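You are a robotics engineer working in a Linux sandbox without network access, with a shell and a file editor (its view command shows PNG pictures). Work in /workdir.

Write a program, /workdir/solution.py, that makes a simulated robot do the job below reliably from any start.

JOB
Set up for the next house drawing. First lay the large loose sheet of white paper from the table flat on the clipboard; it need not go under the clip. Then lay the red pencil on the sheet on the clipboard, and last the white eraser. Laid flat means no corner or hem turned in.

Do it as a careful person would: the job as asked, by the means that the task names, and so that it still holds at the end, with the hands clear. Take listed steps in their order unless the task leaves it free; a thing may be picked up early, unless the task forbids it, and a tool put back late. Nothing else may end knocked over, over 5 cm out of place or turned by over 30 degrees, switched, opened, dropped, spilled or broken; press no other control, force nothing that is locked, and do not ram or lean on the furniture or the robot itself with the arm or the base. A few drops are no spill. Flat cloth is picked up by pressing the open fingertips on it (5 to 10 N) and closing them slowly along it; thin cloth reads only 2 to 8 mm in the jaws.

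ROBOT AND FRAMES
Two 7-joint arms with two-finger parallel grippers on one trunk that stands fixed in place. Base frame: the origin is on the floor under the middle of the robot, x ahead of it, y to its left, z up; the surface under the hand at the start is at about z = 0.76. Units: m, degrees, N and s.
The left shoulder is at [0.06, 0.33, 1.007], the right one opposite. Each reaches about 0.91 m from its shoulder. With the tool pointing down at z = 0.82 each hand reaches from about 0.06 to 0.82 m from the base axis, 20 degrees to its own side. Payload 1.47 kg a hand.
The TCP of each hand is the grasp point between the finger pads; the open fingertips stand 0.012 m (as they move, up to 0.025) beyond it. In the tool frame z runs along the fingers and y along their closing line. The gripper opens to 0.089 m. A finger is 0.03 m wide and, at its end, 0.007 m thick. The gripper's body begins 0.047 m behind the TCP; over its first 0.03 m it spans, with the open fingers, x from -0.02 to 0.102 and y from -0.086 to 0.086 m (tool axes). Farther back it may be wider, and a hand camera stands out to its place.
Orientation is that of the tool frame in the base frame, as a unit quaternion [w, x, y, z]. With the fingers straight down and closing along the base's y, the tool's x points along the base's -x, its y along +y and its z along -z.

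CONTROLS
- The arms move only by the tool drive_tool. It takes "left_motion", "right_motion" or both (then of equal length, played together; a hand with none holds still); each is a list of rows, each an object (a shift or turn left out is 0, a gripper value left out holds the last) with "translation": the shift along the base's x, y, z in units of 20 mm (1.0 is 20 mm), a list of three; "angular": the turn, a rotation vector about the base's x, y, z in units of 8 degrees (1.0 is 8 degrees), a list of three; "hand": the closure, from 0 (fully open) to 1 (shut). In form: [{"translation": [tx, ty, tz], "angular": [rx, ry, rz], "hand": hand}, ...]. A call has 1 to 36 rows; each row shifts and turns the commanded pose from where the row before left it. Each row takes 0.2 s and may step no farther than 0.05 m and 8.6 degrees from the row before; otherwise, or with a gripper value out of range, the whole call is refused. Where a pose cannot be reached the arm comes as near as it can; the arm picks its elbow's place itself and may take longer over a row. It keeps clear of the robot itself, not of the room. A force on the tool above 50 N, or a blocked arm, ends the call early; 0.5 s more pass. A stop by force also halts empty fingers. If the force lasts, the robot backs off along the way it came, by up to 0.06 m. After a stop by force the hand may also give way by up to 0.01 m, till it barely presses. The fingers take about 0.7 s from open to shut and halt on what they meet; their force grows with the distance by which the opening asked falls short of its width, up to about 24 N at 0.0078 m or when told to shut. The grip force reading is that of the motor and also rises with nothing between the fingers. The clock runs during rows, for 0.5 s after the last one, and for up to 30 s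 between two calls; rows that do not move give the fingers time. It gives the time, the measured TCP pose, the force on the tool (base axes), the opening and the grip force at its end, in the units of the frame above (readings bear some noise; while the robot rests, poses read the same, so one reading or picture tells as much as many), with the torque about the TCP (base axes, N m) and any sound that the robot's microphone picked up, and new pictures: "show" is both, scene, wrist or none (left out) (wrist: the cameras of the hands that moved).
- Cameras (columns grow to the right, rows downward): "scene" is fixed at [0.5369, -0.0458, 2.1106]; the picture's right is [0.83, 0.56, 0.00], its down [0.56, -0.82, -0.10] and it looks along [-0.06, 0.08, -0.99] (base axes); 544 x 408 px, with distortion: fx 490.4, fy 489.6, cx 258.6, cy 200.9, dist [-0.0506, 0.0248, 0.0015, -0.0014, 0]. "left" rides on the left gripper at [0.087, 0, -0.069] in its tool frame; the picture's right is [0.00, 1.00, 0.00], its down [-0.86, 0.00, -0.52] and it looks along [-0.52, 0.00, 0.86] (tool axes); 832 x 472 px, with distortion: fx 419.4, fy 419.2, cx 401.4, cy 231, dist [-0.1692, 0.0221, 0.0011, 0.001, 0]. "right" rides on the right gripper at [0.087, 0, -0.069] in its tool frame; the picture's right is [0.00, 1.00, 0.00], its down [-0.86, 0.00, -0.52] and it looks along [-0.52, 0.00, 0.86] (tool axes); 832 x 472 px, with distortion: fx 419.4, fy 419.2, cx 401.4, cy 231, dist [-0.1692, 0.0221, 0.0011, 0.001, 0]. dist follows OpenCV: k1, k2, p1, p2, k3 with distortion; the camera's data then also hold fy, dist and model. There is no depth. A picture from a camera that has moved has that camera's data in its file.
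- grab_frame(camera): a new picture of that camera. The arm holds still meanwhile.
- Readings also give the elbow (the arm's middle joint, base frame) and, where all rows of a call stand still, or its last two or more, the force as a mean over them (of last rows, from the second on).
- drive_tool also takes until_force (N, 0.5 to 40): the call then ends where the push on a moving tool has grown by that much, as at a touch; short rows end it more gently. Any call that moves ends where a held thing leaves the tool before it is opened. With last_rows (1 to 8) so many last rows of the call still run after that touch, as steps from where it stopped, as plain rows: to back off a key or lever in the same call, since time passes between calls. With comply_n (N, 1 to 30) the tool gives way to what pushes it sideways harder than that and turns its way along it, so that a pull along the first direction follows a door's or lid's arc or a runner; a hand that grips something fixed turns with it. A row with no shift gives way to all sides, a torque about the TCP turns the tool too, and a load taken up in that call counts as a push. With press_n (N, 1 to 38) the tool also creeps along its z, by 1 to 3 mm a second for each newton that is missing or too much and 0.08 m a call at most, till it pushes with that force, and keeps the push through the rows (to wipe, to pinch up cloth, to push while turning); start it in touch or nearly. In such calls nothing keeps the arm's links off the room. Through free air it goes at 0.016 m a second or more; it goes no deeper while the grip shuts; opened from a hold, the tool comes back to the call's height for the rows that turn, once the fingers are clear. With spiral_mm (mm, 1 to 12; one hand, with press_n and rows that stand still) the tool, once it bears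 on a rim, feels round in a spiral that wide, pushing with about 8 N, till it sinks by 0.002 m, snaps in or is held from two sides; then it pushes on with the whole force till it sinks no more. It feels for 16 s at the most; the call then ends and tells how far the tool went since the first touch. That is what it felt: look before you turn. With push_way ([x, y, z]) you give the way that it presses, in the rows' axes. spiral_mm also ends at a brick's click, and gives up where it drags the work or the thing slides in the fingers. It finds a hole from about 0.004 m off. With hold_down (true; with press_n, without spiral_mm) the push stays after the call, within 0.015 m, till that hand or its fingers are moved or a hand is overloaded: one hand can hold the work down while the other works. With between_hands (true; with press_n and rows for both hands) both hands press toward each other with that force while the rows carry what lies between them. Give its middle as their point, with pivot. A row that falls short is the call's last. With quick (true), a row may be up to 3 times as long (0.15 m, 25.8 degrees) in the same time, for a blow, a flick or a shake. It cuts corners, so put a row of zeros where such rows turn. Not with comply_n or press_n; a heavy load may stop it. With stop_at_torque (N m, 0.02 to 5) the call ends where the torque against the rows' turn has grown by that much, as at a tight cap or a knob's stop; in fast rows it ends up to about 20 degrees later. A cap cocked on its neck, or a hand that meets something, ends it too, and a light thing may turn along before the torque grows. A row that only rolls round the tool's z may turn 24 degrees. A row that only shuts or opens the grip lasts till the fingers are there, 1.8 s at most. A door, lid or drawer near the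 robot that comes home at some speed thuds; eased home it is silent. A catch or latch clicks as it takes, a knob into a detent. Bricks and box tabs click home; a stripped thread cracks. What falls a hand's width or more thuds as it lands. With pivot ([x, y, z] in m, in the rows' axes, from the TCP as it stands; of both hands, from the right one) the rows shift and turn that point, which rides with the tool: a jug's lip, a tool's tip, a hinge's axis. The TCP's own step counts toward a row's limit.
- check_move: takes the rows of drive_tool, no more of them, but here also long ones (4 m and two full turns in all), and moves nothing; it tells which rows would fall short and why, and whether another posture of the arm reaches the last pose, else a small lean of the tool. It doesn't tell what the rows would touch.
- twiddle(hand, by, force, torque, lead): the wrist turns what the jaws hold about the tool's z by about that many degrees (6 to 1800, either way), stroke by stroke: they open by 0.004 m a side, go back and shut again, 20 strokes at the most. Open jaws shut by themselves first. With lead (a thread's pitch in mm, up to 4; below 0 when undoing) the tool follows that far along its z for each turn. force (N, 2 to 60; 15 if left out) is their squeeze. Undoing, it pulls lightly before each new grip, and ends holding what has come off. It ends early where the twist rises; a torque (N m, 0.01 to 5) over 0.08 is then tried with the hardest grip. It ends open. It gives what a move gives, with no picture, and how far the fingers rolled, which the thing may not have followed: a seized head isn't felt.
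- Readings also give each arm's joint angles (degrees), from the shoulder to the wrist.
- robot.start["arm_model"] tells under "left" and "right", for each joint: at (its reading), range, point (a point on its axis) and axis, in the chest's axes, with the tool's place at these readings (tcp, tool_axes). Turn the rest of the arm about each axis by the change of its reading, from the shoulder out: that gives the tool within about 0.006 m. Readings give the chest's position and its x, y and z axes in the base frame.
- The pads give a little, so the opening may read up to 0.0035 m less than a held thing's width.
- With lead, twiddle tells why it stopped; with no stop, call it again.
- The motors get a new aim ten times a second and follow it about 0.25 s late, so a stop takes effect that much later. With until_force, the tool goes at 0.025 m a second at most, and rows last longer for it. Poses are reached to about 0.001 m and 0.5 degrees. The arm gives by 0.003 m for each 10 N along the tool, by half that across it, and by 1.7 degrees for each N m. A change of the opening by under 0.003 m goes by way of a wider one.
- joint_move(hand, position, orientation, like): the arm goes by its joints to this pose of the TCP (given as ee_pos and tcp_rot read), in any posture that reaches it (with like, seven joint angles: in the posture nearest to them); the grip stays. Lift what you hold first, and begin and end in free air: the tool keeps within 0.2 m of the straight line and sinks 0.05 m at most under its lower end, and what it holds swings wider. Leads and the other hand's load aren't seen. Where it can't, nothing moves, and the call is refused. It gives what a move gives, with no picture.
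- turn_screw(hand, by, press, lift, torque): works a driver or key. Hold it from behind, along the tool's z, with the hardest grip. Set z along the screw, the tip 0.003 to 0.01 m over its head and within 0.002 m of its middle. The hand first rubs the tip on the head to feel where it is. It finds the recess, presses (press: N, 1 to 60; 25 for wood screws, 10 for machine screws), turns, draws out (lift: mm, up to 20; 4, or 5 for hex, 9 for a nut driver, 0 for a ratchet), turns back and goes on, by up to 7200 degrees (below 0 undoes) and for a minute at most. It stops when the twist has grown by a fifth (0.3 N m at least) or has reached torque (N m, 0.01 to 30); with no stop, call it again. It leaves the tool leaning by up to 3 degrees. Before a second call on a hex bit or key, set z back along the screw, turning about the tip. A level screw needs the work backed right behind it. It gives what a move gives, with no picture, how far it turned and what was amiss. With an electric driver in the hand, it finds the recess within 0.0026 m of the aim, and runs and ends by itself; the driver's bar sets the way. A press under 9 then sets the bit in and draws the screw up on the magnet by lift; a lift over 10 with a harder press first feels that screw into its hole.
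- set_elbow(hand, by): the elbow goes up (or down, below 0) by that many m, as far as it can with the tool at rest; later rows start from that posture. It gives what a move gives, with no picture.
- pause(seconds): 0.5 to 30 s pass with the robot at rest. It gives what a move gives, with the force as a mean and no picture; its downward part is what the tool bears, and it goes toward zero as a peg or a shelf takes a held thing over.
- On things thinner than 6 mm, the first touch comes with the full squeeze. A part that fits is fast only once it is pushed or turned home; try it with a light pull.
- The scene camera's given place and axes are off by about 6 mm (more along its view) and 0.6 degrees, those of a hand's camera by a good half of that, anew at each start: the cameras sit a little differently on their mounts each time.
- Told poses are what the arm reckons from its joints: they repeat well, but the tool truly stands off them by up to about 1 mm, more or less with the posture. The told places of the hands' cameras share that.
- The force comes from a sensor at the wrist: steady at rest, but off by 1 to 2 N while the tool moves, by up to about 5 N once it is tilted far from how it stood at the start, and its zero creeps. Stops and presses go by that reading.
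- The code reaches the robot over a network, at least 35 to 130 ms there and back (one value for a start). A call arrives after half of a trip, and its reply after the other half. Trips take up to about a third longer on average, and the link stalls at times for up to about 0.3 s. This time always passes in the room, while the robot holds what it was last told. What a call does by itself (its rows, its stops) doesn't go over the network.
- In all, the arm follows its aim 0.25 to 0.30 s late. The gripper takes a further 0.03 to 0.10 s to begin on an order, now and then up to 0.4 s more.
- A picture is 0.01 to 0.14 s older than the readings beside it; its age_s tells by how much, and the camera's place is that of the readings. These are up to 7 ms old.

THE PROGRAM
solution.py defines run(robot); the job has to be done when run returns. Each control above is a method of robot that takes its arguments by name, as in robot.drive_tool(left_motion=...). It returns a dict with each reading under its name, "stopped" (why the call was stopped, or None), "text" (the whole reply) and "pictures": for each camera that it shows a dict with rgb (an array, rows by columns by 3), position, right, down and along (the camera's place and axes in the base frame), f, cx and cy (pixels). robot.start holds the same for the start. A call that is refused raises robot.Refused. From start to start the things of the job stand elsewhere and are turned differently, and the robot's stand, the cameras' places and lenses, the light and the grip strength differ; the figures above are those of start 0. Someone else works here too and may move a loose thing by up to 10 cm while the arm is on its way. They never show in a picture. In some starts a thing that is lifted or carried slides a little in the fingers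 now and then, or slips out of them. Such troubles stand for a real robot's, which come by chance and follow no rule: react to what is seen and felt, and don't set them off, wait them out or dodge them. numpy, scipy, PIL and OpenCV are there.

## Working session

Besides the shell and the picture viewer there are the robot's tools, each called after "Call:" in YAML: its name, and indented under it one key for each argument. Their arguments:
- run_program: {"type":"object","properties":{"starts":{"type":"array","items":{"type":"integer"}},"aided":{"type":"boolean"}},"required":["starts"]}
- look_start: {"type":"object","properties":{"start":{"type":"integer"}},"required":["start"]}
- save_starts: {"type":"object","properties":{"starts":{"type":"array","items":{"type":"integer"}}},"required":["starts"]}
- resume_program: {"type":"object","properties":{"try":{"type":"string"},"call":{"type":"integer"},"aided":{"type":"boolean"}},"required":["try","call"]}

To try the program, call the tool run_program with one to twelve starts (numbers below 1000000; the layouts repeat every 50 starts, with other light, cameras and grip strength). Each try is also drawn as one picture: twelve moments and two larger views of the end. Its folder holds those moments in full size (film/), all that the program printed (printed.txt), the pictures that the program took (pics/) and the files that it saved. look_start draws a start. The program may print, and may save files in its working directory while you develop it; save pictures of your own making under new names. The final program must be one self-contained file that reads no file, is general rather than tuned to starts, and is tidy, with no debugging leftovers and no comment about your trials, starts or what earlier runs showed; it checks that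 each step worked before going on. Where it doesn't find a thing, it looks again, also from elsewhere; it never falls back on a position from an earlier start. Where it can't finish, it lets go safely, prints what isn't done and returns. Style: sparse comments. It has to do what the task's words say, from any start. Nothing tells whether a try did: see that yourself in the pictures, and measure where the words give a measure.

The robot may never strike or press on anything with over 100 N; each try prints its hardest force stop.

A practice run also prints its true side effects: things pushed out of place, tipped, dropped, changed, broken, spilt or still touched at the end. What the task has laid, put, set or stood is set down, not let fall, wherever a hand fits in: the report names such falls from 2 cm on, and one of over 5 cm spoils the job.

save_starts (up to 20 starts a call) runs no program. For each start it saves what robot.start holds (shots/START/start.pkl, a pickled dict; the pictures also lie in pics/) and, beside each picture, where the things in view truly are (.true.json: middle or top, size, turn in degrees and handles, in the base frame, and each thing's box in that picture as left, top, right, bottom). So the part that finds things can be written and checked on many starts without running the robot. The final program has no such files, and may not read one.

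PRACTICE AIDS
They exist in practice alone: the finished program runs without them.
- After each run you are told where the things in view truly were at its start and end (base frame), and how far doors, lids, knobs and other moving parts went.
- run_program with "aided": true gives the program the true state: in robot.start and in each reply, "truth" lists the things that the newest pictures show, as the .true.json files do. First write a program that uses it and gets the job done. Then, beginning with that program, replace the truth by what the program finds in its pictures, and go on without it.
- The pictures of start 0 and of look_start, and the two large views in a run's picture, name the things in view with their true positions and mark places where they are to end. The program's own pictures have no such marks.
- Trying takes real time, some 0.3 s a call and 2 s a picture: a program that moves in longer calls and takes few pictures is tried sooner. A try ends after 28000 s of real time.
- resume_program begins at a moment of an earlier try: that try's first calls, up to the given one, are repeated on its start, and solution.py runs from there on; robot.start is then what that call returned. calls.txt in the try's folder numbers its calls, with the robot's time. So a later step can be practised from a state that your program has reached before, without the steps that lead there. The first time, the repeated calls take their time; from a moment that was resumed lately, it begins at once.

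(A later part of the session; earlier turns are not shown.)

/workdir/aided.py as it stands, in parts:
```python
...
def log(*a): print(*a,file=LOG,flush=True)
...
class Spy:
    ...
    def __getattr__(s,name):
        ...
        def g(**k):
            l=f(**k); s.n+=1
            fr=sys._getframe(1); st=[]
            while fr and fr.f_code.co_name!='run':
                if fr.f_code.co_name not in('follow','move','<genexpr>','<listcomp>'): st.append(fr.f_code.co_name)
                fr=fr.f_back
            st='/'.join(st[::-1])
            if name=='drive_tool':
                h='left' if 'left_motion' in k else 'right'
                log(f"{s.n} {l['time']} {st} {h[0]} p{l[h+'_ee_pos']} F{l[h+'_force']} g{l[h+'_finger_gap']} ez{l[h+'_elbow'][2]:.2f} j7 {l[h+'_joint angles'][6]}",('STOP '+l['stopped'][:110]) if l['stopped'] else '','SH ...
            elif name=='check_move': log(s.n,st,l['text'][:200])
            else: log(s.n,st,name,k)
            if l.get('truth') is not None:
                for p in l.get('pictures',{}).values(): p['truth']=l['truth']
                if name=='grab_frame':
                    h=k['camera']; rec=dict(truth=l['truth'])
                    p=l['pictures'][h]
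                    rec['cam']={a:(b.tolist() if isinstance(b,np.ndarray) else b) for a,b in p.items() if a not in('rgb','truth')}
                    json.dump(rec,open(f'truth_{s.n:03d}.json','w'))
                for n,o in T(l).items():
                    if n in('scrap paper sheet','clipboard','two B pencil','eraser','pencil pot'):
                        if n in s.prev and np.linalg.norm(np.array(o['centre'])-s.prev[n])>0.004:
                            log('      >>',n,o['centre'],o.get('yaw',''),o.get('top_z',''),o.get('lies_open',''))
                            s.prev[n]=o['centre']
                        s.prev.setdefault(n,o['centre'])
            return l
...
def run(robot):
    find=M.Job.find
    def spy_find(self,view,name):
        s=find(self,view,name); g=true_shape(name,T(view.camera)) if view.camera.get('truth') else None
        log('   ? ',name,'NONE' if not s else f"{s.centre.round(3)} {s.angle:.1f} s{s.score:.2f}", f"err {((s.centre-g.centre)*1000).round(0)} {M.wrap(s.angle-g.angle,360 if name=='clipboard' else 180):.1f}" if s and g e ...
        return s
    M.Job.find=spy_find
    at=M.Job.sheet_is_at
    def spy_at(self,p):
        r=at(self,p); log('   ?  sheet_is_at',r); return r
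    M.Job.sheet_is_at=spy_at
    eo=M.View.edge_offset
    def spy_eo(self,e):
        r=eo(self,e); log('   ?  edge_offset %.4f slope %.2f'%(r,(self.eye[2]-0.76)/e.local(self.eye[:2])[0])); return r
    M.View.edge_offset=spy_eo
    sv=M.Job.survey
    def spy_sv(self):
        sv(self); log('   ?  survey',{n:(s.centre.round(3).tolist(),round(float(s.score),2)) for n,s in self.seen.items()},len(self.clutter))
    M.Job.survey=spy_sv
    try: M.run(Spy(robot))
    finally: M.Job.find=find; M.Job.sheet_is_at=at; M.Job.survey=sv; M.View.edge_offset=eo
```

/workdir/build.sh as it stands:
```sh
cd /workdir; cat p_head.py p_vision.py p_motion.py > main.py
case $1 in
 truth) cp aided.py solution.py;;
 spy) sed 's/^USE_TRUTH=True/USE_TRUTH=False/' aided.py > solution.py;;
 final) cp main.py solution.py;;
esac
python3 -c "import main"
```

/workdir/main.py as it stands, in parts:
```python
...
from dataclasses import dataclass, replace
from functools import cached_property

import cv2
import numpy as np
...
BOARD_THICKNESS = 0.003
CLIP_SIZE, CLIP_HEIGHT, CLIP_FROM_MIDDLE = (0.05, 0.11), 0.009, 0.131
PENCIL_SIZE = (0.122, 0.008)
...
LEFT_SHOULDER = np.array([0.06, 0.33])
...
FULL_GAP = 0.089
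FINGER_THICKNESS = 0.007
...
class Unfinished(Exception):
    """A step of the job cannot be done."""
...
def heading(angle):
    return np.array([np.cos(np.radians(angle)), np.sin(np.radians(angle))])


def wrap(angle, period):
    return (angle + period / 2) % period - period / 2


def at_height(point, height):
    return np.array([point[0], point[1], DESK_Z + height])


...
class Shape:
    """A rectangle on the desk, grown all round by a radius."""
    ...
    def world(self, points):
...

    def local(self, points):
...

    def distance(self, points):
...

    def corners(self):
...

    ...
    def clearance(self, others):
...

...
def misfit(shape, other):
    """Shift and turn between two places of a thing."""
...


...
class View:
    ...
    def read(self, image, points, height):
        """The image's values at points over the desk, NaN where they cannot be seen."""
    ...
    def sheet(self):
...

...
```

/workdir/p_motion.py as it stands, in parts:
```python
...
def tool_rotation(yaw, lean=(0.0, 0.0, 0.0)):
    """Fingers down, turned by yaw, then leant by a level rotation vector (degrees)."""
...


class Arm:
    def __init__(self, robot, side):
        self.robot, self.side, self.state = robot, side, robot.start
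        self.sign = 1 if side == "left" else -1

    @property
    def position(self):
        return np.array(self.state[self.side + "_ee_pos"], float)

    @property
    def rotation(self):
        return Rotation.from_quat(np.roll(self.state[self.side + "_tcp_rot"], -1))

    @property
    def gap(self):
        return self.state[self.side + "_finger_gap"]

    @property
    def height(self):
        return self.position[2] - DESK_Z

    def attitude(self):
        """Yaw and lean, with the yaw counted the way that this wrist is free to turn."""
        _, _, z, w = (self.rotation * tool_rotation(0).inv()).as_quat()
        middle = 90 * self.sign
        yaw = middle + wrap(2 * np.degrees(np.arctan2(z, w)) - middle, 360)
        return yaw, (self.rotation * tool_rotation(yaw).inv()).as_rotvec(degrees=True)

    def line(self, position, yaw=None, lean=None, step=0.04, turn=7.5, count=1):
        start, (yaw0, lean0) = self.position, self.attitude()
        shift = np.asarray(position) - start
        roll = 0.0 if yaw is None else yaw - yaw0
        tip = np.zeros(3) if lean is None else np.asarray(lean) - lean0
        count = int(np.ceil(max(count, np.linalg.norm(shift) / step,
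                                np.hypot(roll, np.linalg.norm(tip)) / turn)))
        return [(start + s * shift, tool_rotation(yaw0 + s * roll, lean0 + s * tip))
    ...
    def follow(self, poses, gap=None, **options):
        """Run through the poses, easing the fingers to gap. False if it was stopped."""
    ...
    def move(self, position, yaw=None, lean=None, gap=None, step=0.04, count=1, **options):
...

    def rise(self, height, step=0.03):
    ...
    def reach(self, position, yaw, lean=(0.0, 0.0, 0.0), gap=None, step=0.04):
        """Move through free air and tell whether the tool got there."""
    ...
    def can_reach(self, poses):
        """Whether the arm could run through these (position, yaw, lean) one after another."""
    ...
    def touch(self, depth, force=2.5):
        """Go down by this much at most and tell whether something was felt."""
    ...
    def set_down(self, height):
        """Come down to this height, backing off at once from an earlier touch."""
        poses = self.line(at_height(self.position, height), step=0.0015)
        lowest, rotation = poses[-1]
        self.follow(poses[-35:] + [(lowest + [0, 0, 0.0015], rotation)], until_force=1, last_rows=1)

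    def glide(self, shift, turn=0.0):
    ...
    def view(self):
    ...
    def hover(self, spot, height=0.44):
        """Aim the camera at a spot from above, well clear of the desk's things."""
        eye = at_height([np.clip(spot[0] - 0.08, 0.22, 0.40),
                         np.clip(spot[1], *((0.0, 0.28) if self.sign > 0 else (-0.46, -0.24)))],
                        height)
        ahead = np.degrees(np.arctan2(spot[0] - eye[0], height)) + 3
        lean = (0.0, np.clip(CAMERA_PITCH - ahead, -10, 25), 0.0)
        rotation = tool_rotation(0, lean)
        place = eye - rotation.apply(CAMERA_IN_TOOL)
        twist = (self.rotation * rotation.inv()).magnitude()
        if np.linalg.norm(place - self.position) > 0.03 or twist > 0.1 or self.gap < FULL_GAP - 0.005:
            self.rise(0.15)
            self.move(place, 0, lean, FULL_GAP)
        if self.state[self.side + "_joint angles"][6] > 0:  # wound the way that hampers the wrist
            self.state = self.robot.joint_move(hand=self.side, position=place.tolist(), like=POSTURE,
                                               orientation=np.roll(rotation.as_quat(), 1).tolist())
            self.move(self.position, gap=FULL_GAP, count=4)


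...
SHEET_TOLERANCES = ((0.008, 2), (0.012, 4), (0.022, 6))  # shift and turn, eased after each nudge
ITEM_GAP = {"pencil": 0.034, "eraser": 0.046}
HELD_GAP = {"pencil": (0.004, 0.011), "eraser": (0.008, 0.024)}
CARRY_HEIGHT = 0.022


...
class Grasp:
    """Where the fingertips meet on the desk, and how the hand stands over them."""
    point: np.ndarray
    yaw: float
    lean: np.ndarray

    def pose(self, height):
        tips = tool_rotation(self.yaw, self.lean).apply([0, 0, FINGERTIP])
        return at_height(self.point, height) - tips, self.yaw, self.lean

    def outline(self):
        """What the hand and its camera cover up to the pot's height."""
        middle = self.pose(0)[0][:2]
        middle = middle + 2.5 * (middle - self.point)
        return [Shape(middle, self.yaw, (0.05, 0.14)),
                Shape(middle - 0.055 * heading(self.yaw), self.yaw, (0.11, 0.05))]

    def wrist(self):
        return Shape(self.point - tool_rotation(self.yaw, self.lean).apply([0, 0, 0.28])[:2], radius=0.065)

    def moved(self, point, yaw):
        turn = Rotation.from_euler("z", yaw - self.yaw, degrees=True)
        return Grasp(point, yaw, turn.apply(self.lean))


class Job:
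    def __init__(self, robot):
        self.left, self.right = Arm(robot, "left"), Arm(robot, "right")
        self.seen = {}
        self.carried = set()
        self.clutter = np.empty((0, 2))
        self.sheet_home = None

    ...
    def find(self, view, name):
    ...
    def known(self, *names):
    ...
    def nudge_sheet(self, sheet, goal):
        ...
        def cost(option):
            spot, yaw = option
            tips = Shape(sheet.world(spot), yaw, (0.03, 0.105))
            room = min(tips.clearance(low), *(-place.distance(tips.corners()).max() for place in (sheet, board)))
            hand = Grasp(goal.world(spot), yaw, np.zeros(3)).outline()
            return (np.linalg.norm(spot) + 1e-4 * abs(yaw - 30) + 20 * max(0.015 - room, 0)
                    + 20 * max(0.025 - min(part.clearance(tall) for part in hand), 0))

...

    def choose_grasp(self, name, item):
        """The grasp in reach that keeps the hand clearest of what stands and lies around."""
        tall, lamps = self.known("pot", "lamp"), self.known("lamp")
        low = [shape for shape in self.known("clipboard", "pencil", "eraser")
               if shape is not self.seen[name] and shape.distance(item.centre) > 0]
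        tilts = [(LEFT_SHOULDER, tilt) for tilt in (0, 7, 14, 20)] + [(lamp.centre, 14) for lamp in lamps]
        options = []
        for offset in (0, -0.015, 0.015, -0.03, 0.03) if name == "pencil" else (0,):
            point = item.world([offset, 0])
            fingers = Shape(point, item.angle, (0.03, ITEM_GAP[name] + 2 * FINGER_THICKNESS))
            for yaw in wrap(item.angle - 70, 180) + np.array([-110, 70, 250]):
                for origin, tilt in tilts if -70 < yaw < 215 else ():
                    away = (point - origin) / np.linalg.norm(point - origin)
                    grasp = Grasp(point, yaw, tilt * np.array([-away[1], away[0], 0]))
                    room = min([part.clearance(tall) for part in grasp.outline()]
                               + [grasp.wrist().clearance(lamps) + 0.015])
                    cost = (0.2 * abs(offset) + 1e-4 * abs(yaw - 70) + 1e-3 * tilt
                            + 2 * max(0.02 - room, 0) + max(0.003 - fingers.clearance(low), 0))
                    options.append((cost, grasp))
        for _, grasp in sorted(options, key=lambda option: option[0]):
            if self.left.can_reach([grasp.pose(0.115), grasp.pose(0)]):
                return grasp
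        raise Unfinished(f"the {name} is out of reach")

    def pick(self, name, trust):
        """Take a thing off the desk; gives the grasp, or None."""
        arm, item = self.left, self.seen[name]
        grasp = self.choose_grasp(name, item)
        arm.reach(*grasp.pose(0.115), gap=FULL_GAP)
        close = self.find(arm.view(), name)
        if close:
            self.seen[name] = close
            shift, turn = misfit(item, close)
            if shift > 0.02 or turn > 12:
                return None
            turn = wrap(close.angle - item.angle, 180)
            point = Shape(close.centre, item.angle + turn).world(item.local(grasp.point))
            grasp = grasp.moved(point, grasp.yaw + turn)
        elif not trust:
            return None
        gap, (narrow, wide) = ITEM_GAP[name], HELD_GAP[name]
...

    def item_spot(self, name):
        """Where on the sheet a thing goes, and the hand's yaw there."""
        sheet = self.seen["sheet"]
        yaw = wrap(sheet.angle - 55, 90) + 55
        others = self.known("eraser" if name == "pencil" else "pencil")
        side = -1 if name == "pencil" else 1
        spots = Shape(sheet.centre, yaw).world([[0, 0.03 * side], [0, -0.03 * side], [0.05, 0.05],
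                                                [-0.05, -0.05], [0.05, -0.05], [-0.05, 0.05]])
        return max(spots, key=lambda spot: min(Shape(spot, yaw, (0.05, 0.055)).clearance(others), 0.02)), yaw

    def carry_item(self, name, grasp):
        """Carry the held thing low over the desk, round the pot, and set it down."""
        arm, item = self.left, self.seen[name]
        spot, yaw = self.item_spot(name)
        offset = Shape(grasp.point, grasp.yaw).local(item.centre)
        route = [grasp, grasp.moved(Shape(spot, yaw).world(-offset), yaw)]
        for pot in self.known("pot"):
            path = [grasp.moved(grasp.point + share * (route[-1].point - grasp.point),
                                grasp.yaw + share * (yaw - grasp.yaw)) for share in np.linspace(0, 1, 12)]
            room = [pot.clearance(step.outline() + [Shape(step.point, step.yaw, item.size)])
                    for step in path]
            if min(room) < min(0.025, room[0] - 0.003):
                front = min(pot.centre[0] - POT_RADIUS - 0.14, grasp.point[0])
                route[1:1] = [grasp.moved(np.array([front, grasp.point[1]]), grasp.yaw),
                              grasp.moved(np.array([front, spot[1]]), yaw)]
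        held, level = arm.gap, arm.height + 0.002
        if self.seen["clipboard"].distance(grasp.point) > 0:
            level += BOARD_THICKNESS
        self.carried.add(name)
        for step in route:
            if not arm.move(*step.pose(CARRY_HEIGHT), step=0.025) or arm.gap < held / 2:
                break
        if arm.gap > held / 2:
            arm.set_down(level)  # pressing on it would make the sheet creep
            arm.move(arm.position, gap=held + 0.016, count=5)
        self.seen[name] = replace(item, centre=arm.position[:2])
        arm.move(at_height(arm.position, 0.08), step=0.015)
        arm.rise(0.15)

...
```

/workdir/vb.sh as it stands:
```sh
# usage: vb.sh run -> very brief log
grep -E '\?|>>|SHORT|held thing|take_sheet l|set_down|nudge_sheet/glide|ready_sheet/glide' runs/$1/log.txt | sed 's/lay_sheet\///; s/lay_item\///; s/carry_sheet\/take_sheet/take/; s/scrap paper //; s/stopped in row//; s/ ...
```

```bash
cd /workdir && cat runs/025_start24/log.txt
```

```text
left -45 0.09 [0.12 0.27] ['-', '-', '-', '-', 28, '-']
left -45 0.12 [0.14 0.25] [28, 14, 28, 14, 14, 28]
left -45 0.15 [0.17 0.22] [20, 7, 7, 7, 7, 7]
left -45 0.18 [0.19 0.2 ] [0, 0, 0, 0, 0, 7]
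left 0 0.09 [0.15 0.33] ['-', '-', '-', '-', '-', '-']
left 0 0.12 [0.18 0.33] [20, 28, 20, 28, 14, 14]
left 0 0.15 [0.21 0.33] [14, 20, 7, 7, 7, 7]
left 0 0.18 [0.24 0.33] [7, 0, 0, 0, 0, 0]
left 35 0.09 [0.13 0.38] ['-', '-', '-', '-', '-', '-']
left 35 0.12 [0.16 0.4 ] ['-', 20, 28, 28, 28, 14]
left 35 0.15 [0.18 0.42] ['-', 7, 14, 7, 7, 7]
left 35 0.18 [0.21 0.43] ['-', 0, 0, 0, 0, 0]
right -45 0.09 [0.12 0.27] ['-', '-', '-', '-', '-']
right -45 0.12 [0.14 0.25] ['-', '-', '-', '-', '-']
right -45 0.15 [0.17 0.22] ['-', 0, '-', 0, '-']
right -45 0.18 [0.19 0.2 ] [0, 0, 0, 0, 0]
right 0 0.09 [0.15 0.33] ['-', '-', '-', '-', '-']
right 0 0.12 [0.18 0.33] ['-', '-', '-', '-', '-']
right 0 0.15 [0.21 0.33] [0, '-', 0, '-', 0]
right 0 0.18 [0.24 0.33] [0, 0, 0, '-', 0]
right 35 0.09 [0.13 0.38] ['-', '-', '-', '-', '-']
right 35 0.12 [0.16 0.4 ] ['-', '-', '-', '-', '-']
right 35 0.15 [0.18 0.42] ['-', '-', '-', '-', '-']
right 35 0.18 [0.21 0.43] ['-', '-', '-', '-', '-']
```

```bash
cd /workdir && grep -h edge_offset runs/024*/log.txt | awk '{printf "%s ", $3} END {print ""}'; sh vb.sh 024_start23 110 | tail -32
```

```text
0.0000 -0.0080 0.0000 0.0000 0.0010 0.0010 -0.0010 -0.0100 0.0000 -0.0070 0.0030 -0.0080 0.0040 -0.0060 0.0030 -0.0080 
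109 171.8 pick/touch/mv l p[0.2678, 0.4322, 0.8003] F[0.3, -0.9, 0.1] g0.0338 SHORT 
 ? pencil [0.271 0.437] 59.9 s0.99 err [-3. -1.] -0.1
 ? pencil [0.268 0.433] 59.9 s1.00 err [-6. -5.] -0.1
120 185.8 pick/touch/mv l p[0.2683, 0.4334, 0.8001] F[0.5, -0.7, -0.2] g0.0334 SHORT 
 ? pencil [0.271 0.437] 59.8 s0.99 err [-3. -1.] -0.2
 ? pencil [0.268 0.433] 60.0 s1.00 err [-6. -5.] -0.0
 >> pencil [0.272, 0.438, 0.786] 60.0 
 >> pencil [0.623, 0.082, 0.786] 90.0 
138 211.2 carry_item/set_down l p[0.6222, 0.0895, 0.8037] F[0.2, -0.7, -0.3] g0.008 
 >> pencil [0.622, 0.081, 0.782] 90.0 
 >> pencil [0.625, 0.081, 0.767] 90.0 
 ? pencil [0.624 0.08 ] 89.4 s0.98 err [-1. -1.] -0.6
 ? clipboard [0.588 0.051] 89.3 s0.94 err [-5. 2.] -0.7
 ? sheet [0.591 0.074] 89.5 s1.00 err [-1. 1.] -0.0
 ? pencil [0.624 0.081] 89.4 s0.98 err [-1. 0.] -0.6
 ? eraser [0.424 0.154] 138.6 s1.00 err [-1. 2.] 0.6
 ? eraser [0.425 0.149] 138.2 s1.00 err [-0. -3.] 0.2
 >> eraser [0.421, 0.078, 0.766] -39.0 
 ? eraser [0.42 0.08] 140.2 s1.00 err [-1. 2.] -0.8
 ? eraser [0.419 0.081] 140.6 s1.00 err [-2. 3.] -0.4
 ? eraser [0.421 0.075] 140.3 s1.00 err [-0. -3.] -0.7
 >> eraser [0.418, 0.076, 0.787] -39.0 
 >> eraser [0.561, 0.076, 0.788] -90.0 
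177 273.0 carry_item/set_down l p[0.562, 0.0743, 0.7916] F[0.2, -0.4, 0.2] g0.0201 STOP 13 (left hand): force
 >> eraser [0.562, 0.076, 0.77] -91.0 
 >> sheet [0.589, 0.072, 0.764] 0.771 1.0
 >> pencil [0.621, 0.081, 0.767] 89.0 
 ? eraser [0.56 0.079] 90.0 s0.88 err [-1. 3.] 1.0
 ? clipboard [0.592 0.051] 89.0 s0.89 err [-1. 2.] -1.0
 ? sheet [0.588 0.073] 88.7 s1.00 err [-1. 1.] 0.0
 ? eraser [0.559 0.079] 90.0 s0.90 err [-2. 3.] 1.0
 ? pencil [0.62 0.08] 89.0 s0.98 err [-1. -1.] -0.0
```

```bash
cd /workdir && grep -nE "^(10[0-9]|11[0-9]|12[0-9]|13[0-9]|140) " runs/024_start23/log.txt | grep -E "pick|carry" | sed 's/lay_item\///' | cut -c1-175
```

```text
131:103 pick/choose_grasp/can_reach every row is in reach
132:104 164.7 pick/reach/mv l p[0.2703, 0.438, 0.9001] F[0.0, -0.7, -0.5] g0.0889 ez1.01 j7 -89.8   
133:105 pick/view grab_frame {'camera': 'left'}
135:106 166.0 pick/mv l p[0.2668, 0.4312, 0.8806] F[0.5, -0.2, -0.2] g0.0338 ez1.00 j7 -89.4   
136:107 166.8 pick/reach/mv l p[0.2686, 0.4316, 0.8457] F[0.4, -1.0, -0.2] g0.0338 ez0.99 j7 -90.6   
137:108 171.0 pick/touch/mv l p[0.2681, 0.4321, 0.8017] F[0.3, -0.7, -0.4] g0.0338 ez1.27 j7 -121.6   
138:109 171.8 pick/touch/mv l p[0.2678, 0.4322, 0.8003] F[0.3, -0.9, 0.1] g0.0338 ez1.27 j7 -121.6  SHORT 
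139:110 173.2 pick/rise/mv l p[0.2681, 0.4324, 0.9006] F[0.2, -0.7, -0.2] g0.0338 ez1.19 j7 -114.7   
144:114 pick/choose_grasp/can_reach every row is in reach
145:115 179.1 pick/reach/mv l p[0.2705, 0.4368, 0.9008] F[-0.1, -0.6, 0.1] g0.0889 ez1.16 j7 -109.6   
146:116 pick/view grab_frame {'camera': 'left'}
148:117 180.4 pick/mv l p[0.2686, 0.433, 0.88] F[0.1, -0.5, -0.1] g0.0334 ez1.16 j7 -108.6   
149:118 181.2 pick/reach/mv l p[0.2682, 0.4337, 0.8457] F[0.5, -0.7, 0.1] g0.0334 ez1.17 j7 -107.8   
150:119 184.8 pick/touch/mv l p[0.2685, 0.4336, 0.8009] F[0.5, -0.4, -0.2] g0.0334 ez1.27 j7 -121.2   
151:120 185.8 pick/touch/mv l p[0.2683, 0.4334, 0.8001] F[0.5, -0.7, -0.2] g0.0334 ez1.27 j7 -121.2  SHORT 
152:121 187.2 pick/rise/mv l p[0.2683, 0.433, 0.9005] F[0.3, -0.2, -0.1] g0.0334 ez1.17 j7 -110.6   
157:125 pick/choose_grasp/can_reach left hand would fall short: row 4 (row 4: the arm would meet the robot's body; short by 0.008 m and 0.0 degrees; another posture of the arm
158:126 pick/choose_grasp/can_reach left hand would fall short: row 4 (row 4: the arm would meet the robot's body; short by 0.039 m and 0.0 degrees; another posture of the arm
159:127 pick/choose_grasp/can_reach every row is in reach
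160:128 193.4 pick/reach/mv l p[0.2784, 0.4495, 0.9012] F[0.7, -0.7, -0.1] g0.0889 ez1.17 j7 -111.3   
161:129 pick/view grab_frame {'camera': 'left'}
163:130 194.8 pick/mv l p[0.2762, 0.4458, 0.8801] F[0.4, -0.7, -0.1] g0.0334 ez1.17 j7 -109.7   
164:131 195.8 pick/reach/mv l p[0.2752, 0.4463, 0.8455] F[-0.1, -0.3, 0.2] g0.0334 ez1.19 j7 -109.7   
165:132 198.8 pick/touch/mv l p[0.2758, 0.4469, 0.8013] F[0.6, -0.6, 0.0] g0.0334 ez1.21 j7 -107.4   
166:133 201.0 pick/touch/mv l p[0.2758, 0.4467, 0.7848] F[0.0, -0.4, 0.6] g0.0334 ez1.15 j7 -100.0 STOP stopped in row 6 (left hand): the force on the tool changed by as much 
167:134 201.8 pick/mv l p[0.2758, 0.4467, 0.7859] F[0.4, -0.5, -0.2] g0.0334 ez1.15 j7 -100.1   
168:135 203.2 pick/mv l p[0.2758, 0.4467, 0.7859] F[0.3, -0.6, -0.3] g0.008 ez1.15 j7 -100.1   
169:136 204.1 carry_item/mv l p[0.2759, 0.4453, 0.8078] F[0.3, -0.4, -0.1] g0.008 ez1.15 j7 -101.6   
171:137 208.7 carry_item/mv l p[0.6228, 0.0897, 0.8074] F[0.5, -0.7, 0.3] g0.008 ez1.15 j7 -38.4   
173:138 211.2 carry_item/set_down l p[0.6222, 0.0895, 0.8037] F[0.2, -0.7, -0.3] g0.008 ez1.14 j7 -38.3   
175:139 213.0 carry_item/mv l p[0.6222, 0.0895, 0.8036] F[0.3, -0.6, -0.2] g0.0243 ez1.14 j7 -38.3   
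177:140 214.2 carry_item/mv l p[0.6222, 0.0898, 0.8398] F[0.5, -0.4, 0.0] g0.0243 ez1.16 j7 -39.7   
```

```bash
cd /workdir && grep -E "^(109|138|177) " runs/024_start23/log.txt; grep -E "^ *(108|109|138)\b" runs/024_start23/calls.txt | cut -c1-400; grep -h "set_down" runs/02[0-4]*/log.txt | sed 's/lay_item.carry_item.//; s/the force on the tool changed.*/force/' | cut -c1-150
```

```text
109 171.8 lay_item/pick/touch/mv l p[0.2678, 0.4322, 0.8003] F[0.3, -0.9, 0.1] g0.0338 ez1.27 j7 -121.6  SHORT 
138 211.2 lay_item/carry_item/set_down l p[0.6222, 0.0895, 0.8037] F[0.2, -0.7, -0.3] g0.008 ez1.14 j7 -38.3   
177 273.0 lay_item/carry_item/set_down l p[0.562, 0.0743, 0.7916] F[0.2, -0.4, 0.2] g0.0201 ez1.20 j7 -39.4 STOP stopped in row 13 (left hand): the force on the tool changed by as much as was asked; the commanded pose now l  
108 171.0 s drive_tool
109 171.8 s drive_tool
138 211.2 s drive_tool
86 147.8 set_down l p[0.5516, 0.0777, 0.7929] F[0.2, 0.3, -0.1] g0.0072 ez1.18 j7 -31.0   
121 200.1 set_down l p[0.4909, 0.0775, 0.7917] F[0.3, 0.6, -0.5] g0.0199 ez1.09 j7 -14.2   
86 148.9 set_down l p[0.5807, -0.0436, 0.7923] F[0.2, -0.1, -0.1] g0.0081 ez1.13 j7 -25.5   
106 178.5 set_down l p[0.5216, -0.0504, 0.7924] F[0.5, 0.3, -0.1] g0.0201 ez1.18 j7 -22.8   
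89 143.0 set_down l p[0.5695, 0.0075, 0.7944] F[-0.2, 0.1, 0.1] g0.0072 ez1.18 j7 -30.2   
109 172.2 set_down l p[0.507, 0.0314, 0.793] F[-0.3, -0.1, -0.3] g0.02 ez1.23 j7 -31.6   
104 163.1 set_down l p[0.5679, -0.0188, 0.7927] F[0.1, -0.2, -0.1] g0.0079 ez1.15 j7 -30.3   
124 191.4 set_down l p[0.5085, -0.0175, 0.7915] F[-0.1, 0.0, -0.4] g0.0199 ez1.20 j7 -31.6   
107 182.3 set_down l p[0.4989, 0.0601, 0.7924] F[0.1, 0.1, 0.2] g0.0079 ez1.22 j7 -30.9   
127 212.2 set_down l p[0.4389, 0.0618, 0.7924] F[0.2, 0.4, 0.0] g0.02 ez1.25 j7 -29.3   
122 201.7 set_down l p[0.5896, 0.0221, 0.7931] F[-0.2, 0.1, 0.1] g0.0072 ez1.16 j7 -49.5   
142 231.5 set_down l p[0.641, -0.0986, 0.7915] F[-0.1, -0.1, 0.1] g0.008 ez1.03 j7 -56.8   
167 261.2 set_down l p[0.6541, -0.0811, 0.7936] F[0.1, -0.2, 0.1] g0.0072 ez1.04 j7 -61.7   
94 166.9 set_down l p[0.415, 0.0069, 0.7929] F[-0.3, 0.0, 0.2] g0.0082 ez1.25 j7 -27.5   
115 198.2 set_down l p[0.356, 0.0403, 0.7916] F[0.0, -0.1, -0.1] g0.0201 ez1.27 j7 -21.2   
152 261.7 set_down l p[0.4318, 0.0393, 0.7903] F[0.0, 0.0, 0.6] g0.0199 ez1.13 j7 -7.9 STOP stopped in row 13 (left hand): force
138 211.2 set_down l p[0.6222, 0.0895, 0.8037] F[0.2, -0.7, -0.3] g0.008 ez1.14 j7 -38.3   
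177 273.0 set_down l p[0.562, 0.0743, 0.7916] F[0.2, -0.4, 0.2] g0.0201 ez1.20 j7 -39.4 STOP stopped in row 13 (left hand): force
135 227.6 set_down l p[0.5456, -0.0873, 0.7934] F[-0.1, 0.0, 0.3] g0.0073 ez1.17 j7 -64.4   
157 264.0 set_down l p[0.4844, -0.0866, 0.7917] F[-0.1, -0.2, 0.4] g0.0199 ez1.20 j7 -60.1   
78 133.5 set_down l p[0.5072, -0.0164, 0.7922] F[-0.1, 0.2, 0.1] g0.008 ez1.21 j7 -30.8   
104 169.2 set_down l p[0.4467, -0.0166, 0.7916] F[-0.4, 0.0, 0.1] g0.0199 ez1.23 j7 -71.0   
```

```bash
cd /workdir && cat > h_txt.py <<'E'
import sys; sys.path.insert(0,'/workdir')
import numpy as np, main as M
def run(robot):
    arm=M.Arm(robot,'left')
    print(robot.start['text'][:900]); print('=======')
    if arm.gap<0.02:
        arm.set_down(0.031); print(arm.state['text'][:900],arm.state['stopped'])
    else:
        arm.touch(0.026); print(arm.state['text'][:1200],arm.state['stopped'])
E
cp h_txt.py solution.py
```

```text
(no output)
```

Call:
resume_program:
  try: "024_start23"
  call: 138
  aided: true

```text
start 23: the program ran to its end; ended at 214 s after 1 calls; force stops 0; side effects: pencil is still touched; picture: runs/026_start23/film.png
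truly, at the start (base frame, m): scrap paper sheet middle [0.48, -0.29, 0.76], its own corners [[0.373, -0.437, 0.76], [0.583, -0.44, 0.76], [0.587, -0.143, 0.76], [0.377, -0.14, 0.76]], 100% lying open; clipboard top [0.597, 0.072, 0.763], turned 90.0 degrees; two B pencil middle [0.274, 0.438, 0.764], turned 60.0 degrees; eraser middle [0.425, 0.152, 0.766], turned -42.0 degrees; wire clip middle [0.591, -0.066, 0.765], turned to -0.8 degrees (shut -1.0, open 75.0); lamp head middle [0.6, 0.564, 1.061], turned to 0.0 degrees (shut -25.0, open 20.0); clipboard middle [0.593, 0.049, 0.764], turned 90.0 degrees; pencil pot middle [0.707, 0.287, 0.81], turned -90.0 degrees
truly, at the end (base frame, m): scrap paper sheet middle [0.593, 0.072, 0.764], its own corners [[0.487, -0.075, 0.763], [0.696, -0.077, 0.765], [0.699, 0.22, 0.763], [0.489, 0.222, 0.763]], 100% lying open; clipboard top [0.597, 0.072, 0.763], turned 90.0 degrees; two B pencil middle [0.622, 0.081, 0.77], turned 90.0 degrees; eraser middle [0.425, 0.152, 0.766], turned -42.0 degrees; clipboard middle [0.593, 0.049, 0.764], turned 90.0 degrees; wire clip middle [0.591, -0.066, 0.765], turned to -0.8 degrees (shut -1.0, open 75.0); pencil pot middle [0.707, 0.287, 0.81], turned -90.0 degrees; long ruler middle [0.838, -0.01, 0.761], turned 88.0 degrees; art brush middle [0.9, -0.04, 0.765], turned -87.0 degrees; ink pad middle [0.942, 0.17, 0.767], turned -90.0 degrees; broad set square middle [0.873, 0.349, 0.761], turned -82.0 degrees; sponge middle [1.0, 0.0, 0.776]; ink pad lid middle [1.015, 0.17, 0.777], turned to 172.0 degrees (shut 0.0, open 172.0); hard pencil middle [0.6, -0.52, 0.764], turned -8.0 degrees; soft pencil middle [0.595, -0.555, 0.764], turned 3.0 degrees
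truly, parts that move: wire clip turns from -1 (shut) to 75 (open) degrees: -0.8 at the start, -0.8 to -0.8 on the way, -0.8 at the end; lamp head turns from -25 (shut) to 20 (open) degrees: 0 at the start, 0 to 0 on the way, 0 at the end; shavings drawer slides from 0 (shut) to 50 (open) mm: 0 at the start, 0 to 0 on the way, 0 at the end; lamp switch turns from -10 (shut) to 10 (open) degrees: 10 at the start, 10 to 10 on the way, 10 at the end; ink pad lid turns from 0 (shut) to 172 (open) degrees: 172 at the start, 172 to 172 on the way, 172 at the end
time: 211.2
left_ee_pos: [0.622, 0.0894, 0.8037]
left_tcp_rot: [0.0, -0.706, 0.708, 0.001]
left_force: [0.2, -0.7, -0.3]
left_wrist_torque: [0.11, 0.03, 0.0]
left_finger_gap: 0.008
left_gripper_force: 21.4
left_joint angles: [-19.1, 57.2, 60.1, 87.9, -52.6, 66.7, -38.3]
left_elbow: [0.321, 0.3721, 1.1441]
right_ee_pos: [0.3807, -0.3406, 1.0595]
right_tcp_rot: [-0.001, 0.001, 1.0, 0.001]
right_force: [0.2, 0.2, -0.3]
right_wrist_torque: [-0.03, 0.03, 0.01]
right_finger_gap: 0.0889
right_gripper_force: 0.0
right_joint angles: [69.1, -53.1, -44.7, 127.4, -34.3, 95.0, -144.9]
right_elbow: [0.019, -0.5411, 1.2131]
left joints allow a turn about the tool's z of: [140.0, -270.0]
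a touch in row 6; it went on from row 12
chest position: [0.0, 0.0002, 1.0071]
chest axes: [[1.0, 0.0, 0.0], [0.0, 1.0, 0.0], [0.0, 0.0, 1.0]]
=======
time: 213.8
left_ee_pos: [0.622, 0.0897, 0.7921]
left_tcp_rot: [0.0, -0.706, 0.708, 0.001]
left_force: [0.0, -0.8, -0.1]
left_wrist_torque: [0.12, 0.01, 0.01]
left_finger_gap: 0.008
left_gripper_force: 20.9
left_joint angles: [-18.7, 58.0, 59.2, 88.1, -53.2, 65.5, -38.1]
left_elbow: [0.3229, 0.372, 1.1401]
right_ee_pos: [0.3807, -0.3407, 1.0595]
right_tcp_rot: [-0.001, 0.001, 1.0, 0.001]
right_force: [0.0, 0.2, -0.3]
right_wrist_torque: [-0.02, -0.02, 0.0]
right_finger_gap: 0.0889
right_gripper_force: 0.0
right_joint angles: [69.1, -53.1, -44.7, 127.4, -34.3, 95.0, -144.9]
right_elbow: [0.019, -0.5411, 1.2131]
left joints allow a turn about the tool's z of: [140.0, -270.0]
chest position: [0.0, 0.0002, 1.0071]
chest axes: [[1.0, 0.0, 0.0], [0.0, 1.0, 0.0], [0.0, 0.0, 1.0]] None
```

Call:
resume_program:
  try: "024_start23"
  call: 108
  aided: true

```text
start 23: the program ran to its end; ended at 172 s after 1 calls; force stops 0; side effects: none; picture: runs/027_start23/film.png
truly, at the start (base frame, m): scrap paper sheet middle [0.48, -0.29, 0.76], its own corners [[0.373, -0.437, 0.76], [0.583, -0.44, 0.76], [0.587, -0.143, 0.76], [0.377, -0.14, 0.76]], 100% lying open; clipboard top [0.597, 0.072, 0.763], turned 90.0 degrees; two B pencil middle [0.274, 0.438, 0.764], turned 60.0 degrees; eraser middle [0.425, 0.152, 0.766], turned -42.0 degrees; wire clip middle [0.591, -0.066, 0.765], turned to -0.8 degrees (shut -1.0, open 75.0); lamp head middle [0.6, 0.564, 1.061], turned to 0.0 degrees (shut -25.0, open 20.0); clipboard middle [0.593, 0.049, 0.764], turned 90.0 degrees; pencil pot middle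 [0.707, 0.287, 0.81], turned -90.0 degrees
truly, at the end (base frame, m): scrap paper sheet middle [0.593, 0.072, 0.764], its own corners [[0.487, -0.075, 0.763], [0.696, -0.077, 0.765], [0.699, 0.22, 0.763], [0.489, 0.222, 0.763]], 100% lying open; clipboard top [0.597, 0.072, 0.763], turned 90.0 degrees; two B pencil middle [0.274, 0.438, 0.764], turned 60.0 degrees; eraser middle [0.425, 0.152, 0.766], turned -42.0 degrees; lamp switch middle [0.568, 0.557, 0.793], turned to 10.0 degrees (shut -10.0, open 10.0); drawing lamp middle [0.6, 0.585, 0.922], turned -90.0 degrees; hard pencil middle [0.6, -0.52, 0.764], turned -8.0 degrees; soft pencil middle [0.595, -0.555, 0.764], turned 3.0 degrees; lamp head middle [0.6, 0.564, 1.061], turned to 0.0 degrees (shut -25.0, open 20.0)
truly, parts that move: wire clip turns from -1 (shut) to 75 (open) degrees: -0.8 at the start, -0.8 to -0.8 on the way, -0.8 at the end; lamp head turns from -25 (shut) to 20 (open) degrees: 0 at the start, 0 to 0 on the way, 0 at the end; shavings drawer slides from 0 (shut) to 50 (open) mm: 0 at the start, 0 to 0 on the way, 0 at the end; lamp switch turns from -10 (shut) to 10 (open) degrees: 10 at the start, 10 to 10 on the way, 10 at the end; ink pad lid turns from 0 (shut) to 172 (open) degrees: 172 at the start, 172 to 172 on the way, 172 at the end
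time: 171.0
left_ee_pos: [0.268, 0.432, 0.8016]
left_tcp_rot: [0.001, -0.498, 0.867, 0.0]
left_force: [0.3, -0.7, -0.4]
left_wrist_torque: [0.11, 0.04, 0.01]
left_finger_gap: 0.0338
left_gripper_force: 0.1
left_joint angles: [-175.5, 36.2, 138.4, 174.0, -36.9, 40.7, -121.6]
left_elbow: [-0.078, 0.3761, 1.2671]
right_ee_pos: [0.3807, -0.3406, 1.0595]
right_tcp_rot: [-0.001, 0.001, 1.0, 0.001]
right_force: [0.0, -0.1, -0.3]
right_wrist_torque: [0.04, -0.01, 0.01]
right_finger_gap: 0.0889
right_gripper_force: 0.0
right_joint angles: [69.1, -53.2, -44.7, 127.4, -34.3, 95.0, -144.8]
right_elbow: [0.019, -0.5411, 1.2131]
left joints allow a turn about the tool's z of: [0.0, -290.0]
chest position: [0.0, 0.0002, 1.0071]
chest axes: [[1.0, 0.0, 0.0], [0.0, 1.0, 0.0], [0.0, 0.0, 1.0]]
=======
time: 171.8
left_ee_pos: [0.2677, 0.4321, 0.8003]
left_tcp_rot: [0.002, -0.498, 0.867, 0.0]
left_force: [0.3, -0.9, 0.1]
left_wrist_torque: [0.13, 0.04, 0.02]
left_finger_gap: 0.0338
left_gripper_force: 0.0
left_joint angles: [-175.5, 36.0, 138.2, 174.1, -37.2, 40.3, -121.6]
left_elbow: [-0.0771, 0.376, 1.2671]
left hand out of reach, approached as far as the arm can: row 1 (row 1: the arm would meet the robot's body; short by 0.003 m and 0.0 degrees)
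right_ee_pos: [0.3807, -0.3407, 1.0595]
right_tcp_rot: [-0.001, 0.001, 1.0, 0.001]
right_force: [0.2, -0.2, -0.3]
right_wrist_torque: [0.04, 0.02, 0.01]
right_finger_gap: 0.0889
right_gripper_force: 0.0
right_joint angles: [69.1, -53.2, -44.7, 127.4, -34.3, 95.0, -144.8]
right_elbow: [0.019, -0.5411, 1.2131]
left joints allow a turn about the tool's z of: [0.0, -290.0]
chest position: [0.0, 0.0002, 1.0071]
chest axes: [[1.0, 0.0, 0.0], [0.0, 1.0, 0.0], [0.0, 0.0, 1.0]] None
```

```bash
cd /workdir && python3 - <<'E'
import re
s=open('p_motion.py').read()
def rep(a,b):
    global s
    assert s.count(a)==1,a
    s=s.replace(a,b)
rep('''        """Come down to this height, backing off at once from an earlier touch."""
        poses = self.line(at_height(self.position, height), step=0.0015)
        lowest, rotation = poses[-1]
        self.follow(poses[-35:] + [(lowest + [0, 0, 0.0015], rotation)], until_force=1, last_rows=1)
''','''        """Come down to this height, or to where a light touch is felt twice, and ease off."""
        before = np.inf
        while height + 0.0035 < self.height < before - 0.001:
            before = self.height
            poses = self.line(at_height(self.position, max(height, before - 0.05)), step=0.0015)
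            lowest, rotation = poses[-1]
            self.follow(poses + [(lowest + [0, 0, 0.0015], rotation)], until_force=1, last_rows=1)
''')
rep('''        if self.state[self.side + "_joint angles"][6] > 0:  # wound the way that hampers the wrist
''','''        joints = self.state[self.side + "_joint angles"]
        if joints[6] > 0 or joints[0] < -90:  # wound a way that hampers the wrist or the shoulder
''')
rep('''ITEM_GAP = {"pencil": 0.034, "eraser": 0.046}
HELD_GAP = {"pencil": (0.004, 0.011), "eraser": (0.008, 0.024)}
CARRY_HEIGHT = 0.022
''','''HOLDS = {"pencil": [(offset, 0) for offset in np.linspace(-0.039, 0.039, 7)],
         "eraser": [(0, 0), (0, 90)]}  # shift along the thing and turn against it
LEANS = [(along, across) for along in (0, -7, 7, -14, 14, -20, 20) for across in (0, -7, 7, -14, 14)]
FINGER_ROOM, CARRY_HEIGHT = 0.013, 0.022
''')
rep('''    lean: np.ndarray

    def pose''','''    lean: np.ndarray
    width: float

    def pose''')
rep('''    def outline(self):
        """What the hand and its camera cover up to the pot's height."""
        middle = self.pose(0)[0][:2]
        middle = middle + 2.5 * (middle - self.point)
        return [Shape(middle, self.yaw, (0.05, 0.14)),
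                Shape(middle - 0.055 * heading(self.yaw), self.yaw, (0.11, 0.05))]

    def wrist(self):
        return Shape(self.point - tool_rotation(self.yaw, self.lean).apply([0, 0, 0.28])[:2], radius=0.065)

    def moved(self, point, yaw):
        turn = Rotation.from_euler("z", yaw - self.yaw, degrees=True)
        return Grasp(point, yaw, turn.apply(self.lean))
''','''    @property
    def gap(self):
        return min(self.width + 2 * FINGER_ROOM, FULL_GAP)

    @cached_property
    def fingers(self):
        return Shape(self.point, self.yaw, (0.03, self.gap + 2 * FINGER_THICKNESS))

    @cached_property
    def wrist(self):
        return Shape(self.point - tool_rotation(self.yaw, self.lean).apply([0, 0, 0.28])[:2], radius=0.065)

    @cached_property
    def outline(self):
        """What the fingers, the hand and its camera cover up to the pot's height."""
        middle = self.point + 0.32 * (self.wrist.centre - self.point)
        return [self.fingers, Shape(middle, self.yaw, (0.05, 0.125 + self.gap / 2)),
                Shape(middle - 0.055 * heading(self.yaw), self.yaw, (0.11, 0.05))]

    def moved(self, point, yaw):
        turn = Rotation.from_euler("z", yaw - self.yaw, degrees=True)
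        return Grasp(point, yaw, turn.apply(self.lean), self.width)
''')
rep('''        self.carried = set()
''','''        self.carried = set()
        self.missed = []
''')
rep('''            tips = Shape(sheet.world(spot), yaw, (0.03, 0.105))
            room = min(tips.clearance(low), *(-place.distance(tips.corners()).max() for place in (sheet, board)))
            hand = Grasp(goal.world(spot), yaw, np.zeros(3)).outline()
''','''            tips = Grasp(sheet.world(spot), yaw, np.zeros(3), FULL_GAP).fingers
            hand = Grasp(goal.world(spot), yaw, np.zeros(3), FULL_GAP).outline
            inside = -max(place.distance(tips.corners()).max() for place in (sheet, board))
            room = min(tips.clearance(low), inside)
''')
a=s.index('    def choose_grasp'); b=s.index('    def item_spot')
s=s[:a]+'''    def choose_grasp(self, name, item):
        """The grasp in reach that keeps the hand clearest of what stands and lies around."""
        tall, lamps = self.known("pot", "lamp"), self.known("lamp")
        low = [shape for shape in self.known("clipboard", "pencil", "eraser")
               if shape is not item and shape.distance(item.centre) > 0]
        options = []
        for (offset, turn), (along, across), half in product(HOLDS[name], LEANS, (-180, 0, 180)):
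            yaw = wrap(item.angle + turn - 70, 180) + 70 + half
            if not -70 < yaw < 215:
                continue
            lean = np.append(along * heading(yaw + 90) + across * heading(yaw), 0)
            grasp = Grasp(item.world([offset, 0]), yaw, lean, item.size[0 if turn else 1])
            wrist = grasp.wrist.centre
            room = min([part.clearance(tall) for part in grasp.outline]
                       + [grasp.wrist.clearance(lamps) + 0.015])
            awkward = 0.2 * abs(offset) + 1e-4 * (abs(yaw - 70) + turn + 7 * abs(along) + 15 * abs(across))
            tight = (2 * max(0.02 - room, 0) + 2 * max(0.003 - grasp.fingers.clearance(low), 0)
                     + max(0.2 - np.linalg.norm(wrist - LEFT_SHOULDER), 0))
            tried = sum(np.linalg.norm(wrist - other.wrist.centre) < 0.02 for other in self.missed)
            options.append((awkward + tight + 0.012 * tried, grasp))
        refused = []
        for _, grasp in sorted(options, key=lambda option: option[0]):
            if all(abs(grasp.yaw - other.yaw) > 10 or np.linalg.norm(grasp.wrist.centre - other.wrist.centre) > 0.02
                   for other in refused):
                if self.left.can_reach([grasp.pose(0.115), grasp.pose(0.05), grasp.pose(-0.005)]):
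                    return grasp
                refused.append(grasp)
        raise Unfinished(f"the {name} is out of reach")

    def pick(self, name, trust):
        """Take a thing off the desk; gives the grasp, or None."""
        arm, item = self.left, self.seen[name]
        grasp = self.choose_grasp(name, item)
        arm.reach(*grasp.pose(0.115), gap=FULL_GAP)
        close = self.find(arm.view(), name)
        if close:
            self.seen[name] = close
            shift, turn = misfit(item, close)
            if shift > 0.02 or turn > 12:
                return None
            turn = wrap(close.angle - item.angle, 180)
            point = Shape(close.centre, item.angle + turn).world(item.local(grasp.point))
            grasp = grasp.moved(point, grasp.yaw + turn)
        elif not trust:
            return None
        lengthwise, crosswise, _ = np.abs(tool_rotation(grasp.yaw, grasp.lean).as_matrix()[2])
        floor = grasp.pose(0.015 * lengthwise + (grasp.gap / 2 + FINGER_THICKNESS) * crosswise)[0][2]
        if (arm.move(*grasp.pose(0.095), gap=grasp.gap, count=3) and arm.reach(*grasp.pose(0.06))
                and not arm.touch(arm.position[2] - floor - 0.016, 8)
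                and arm.touch(0.026) and arm.position[2] < floor + 0.005):
            on_paper = self.seen["sheet"].distance(grasp.point) < 0.03
            arm.move(arm.position + [0, 0, 0.003 if on_paper else 0.0015])
            if crosswise > 0.05:  # sink as the fingers close, or the higher one would pass over it
                arm.move(arm.position - [0, 0, crosswise * FINGER_ROOM], gap=grasp.width + 0.005, count=5)
            arm.move(arm.position, gap=0, count=2)
            if 0.45 * grasp.width < arm.gap < grasp.width + 0.004:
                return grasp
            arm.move(arm.position + [0, 0, crosswise * grasp.gap / 2],
                     gap=max(grasp.gap, arm.gap + 0.01), count=3)
        self.missed.append(grasp)
        arm.rise(0.14)
        return None

'''+s[b:]
rep('step.outline() +','step.outline +')
open('p_motion.py','w').write(s)
h=open('p_head.py').read()
h=h.replace('from functools import cached_property\n','from functools import cached_property\nfrom itertools import product\n').replace('CLIP_SIZE, CLIP_HEIGHT, CLIP_FROM_MIDDLE = (0.05, 0.11), 0.009, 0.131','CLIP_SIZE, CLIP_FROM_MIDDLE = (0.05, 0.11), 0.131')
open('p_head.py','w').write(h)
a=open('aided.py').read()
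a=a.replace("j7 {l[h+'_joint angles'][6]}\"","j7 {l[h+'_joint angles'][6]} J{[int(x) for x in l[h+'_joint angles'][:4]]}\"")
a=a.replace("    sv=M.Job.survey\n","""    cg=M.Job.choose_grasp
    def spy_cg(self,n,i):
        g=cg(self,n,i); log('   ?  grasp',n,'off %.3f'%i.local(g.point)[0],'yaw %.0f'%g.yaw,'along %.0f across %.0f'%(g.lean[:2]@M.heading(g.yaw+90),g.lean[:2]@M.heading(g.yaw)),'w',g.width); return g
    M.Job.choose_grasp=spy_cg
    sv=M.Job.survey
""").replace("finally: M.Job.find=find;","finally: M.Job.choose_grasp=cg; M.Job.find=find;")
open('aided.py','w').write(a)
E
grep -n CLIP_HEIGHT p_*.py; sed -i 's/ j7 \[-0-9.\]\*\/\//  j7 [-0-9.]* J\\[[^]]*\\]\/\//; s/ez\[0-9.\]\*  j7/ez[0-9.]* j7/' vb.sh; cat vb.sh; sh build.sh spy
cat > t_grasp.py <<'E'
import main as M, numpy as np, time
class R:
    start={}
def job(pot,lamp,board):
    j=M.Job(R()); j.left.can_reach=lambda p:True
    j.seen=dict(pot=M.Shape(np.array(pot),radius=M.POT_RADIUS),lamp=M.Shape(np.array(lamp),radius=M.LAMP_RADIUS),clipboard=M.Shape(np.array(board),166,M.BOARD_SIZE))
    return j
for n,c,a in [('pencil',(0.657,0.186),176),('pencil',(0.68,0.2),0),('pencil',(0.62,0.257),90),('pencil',(0.19,0.33),90),('pencil',(0.206,0.375),100),('pencil',(0.514,0.491),134),('pencil',(0.4,0.3),20),('eraser',(0.68,0.2),0),('eraser',(0.62,0.257),90),('eraser',(0.615,0.257),0),('eraser',(0.19,0.33),90),('eraser',(0.222,0.305),124),('eraser',(0.5,0.5),45),('eraser',(0.55,0.14),166),('eraser',(0.4,0.3),20)]:
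    j=job((0.68,0.257),(0.6,0.585),(0.572,-0.005)); it=j.seen[n]=M.Shape(np.array(c),a,M.PENCIL_SIZE if n=='pencil' else M.ERASER_SIZE)
    t=time.time(); g=j.choose_grasp(n,it); t=time.time()-t
    print(n,c,a,'-> off %.3f'%it.local(g.point)[0],'yaw %.0f'%g.yaw,'along %.0f across %.0f'%(g.lean[:2]@M.heading(g.yaw+90),g.lean[:2]@M.heading(g.yaw)),g.width,'room %.3f'%min(p.clearance(j.known('pot','lamp')) for p in g.outline),'%.1fs'%t)
E
python3 t_grasp.py
```

```text
# usage: vb.sh run -> very brief log
grep -E '\?|>>|SHORT|held thing|take_sheet l|set_down|nudge_sheet/glide|ready_sheet/glide' runs/$1/log.txt | sed 's/lay_sheet\///; s/lay_item\///; s/carry_sheet\/take_sheet/take/; s/scrap paper //; s/stopped in row//; s/the force on the tool changed.*/force/; s/ ez[0-9.]* j7 [-0-9.]* J\[[^]]*\]//; s/two B //; s/  */ /g' | cut -c1-${2:-100}
pencil (0.657, 0.186) 176 -> off 0.039 yaw -4 along -20 across 0 0.008 room 0.022 0.2s
pencil (0.68, 0.2) 0 -> off -0.039 yaw 0 along -20 across -0 0.008 room 0.002 0.2s
pencil (0.62, 0.257) 90 -> off -0.039 yaw 90 along -20 across -0 0.008 room 0.004 0.1s
pencil (0.19, 0.33) 90 -> off 0.000 yaw 90 along 0 across 14 0.008 room 0.322 0.1s
pencil (0.206, 0.375) 100 -> off 0.013 yaw 100 along 20 across -0 0.008 room 0.290 0.1s
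pencil (0.514, 0.491) 134 -> off -0.039 yaw 134 along -14 across -14 0.008 room 0.019 0.2s
pencil (0.4, 0.3) 20 -> off 0.000 yaw 20 along 0 across 0 0.008 room 0.192 0.2s
eraser (0.68, 0.2) 0 -> off 0.000 yaw 90 along -7 across -0 0.042 room 0.001 0.0s
eraser (0.62, 0.257) 90 -> off 0.000 yaw 0 along -7 across -0 0.042 room 0.004 0.0s
eraser (0.615, 0.257) 0 -> off 0.000 yaw 0 along -7 across -0 0.02 room 0.009 0.0s
eraser (0.19, 0.33) 90 -> off 0.000 yaw 90 along 0 across 14 0.02 room 0.320 0.0s
eraser (0.222, 0.305) 124 -> off 0.000 yaw 124 along -14 across -0 0.02 room 0.326 0.1s
eraser (0.5, 0.5) 45 -> off 0.000 yaw 45 along -7 across -0 0.02 room 0.046 0.0s
eraser (0.55, 0.14) 166 -> off 0.000 yaw 76 along 0 across 0 0.042 room 0.080 0.0s
eraser (0.4, 0.3) 20 -> off 0.000 yaw 20 along 0 across 0 0.02 room 0.191 0.0s
```

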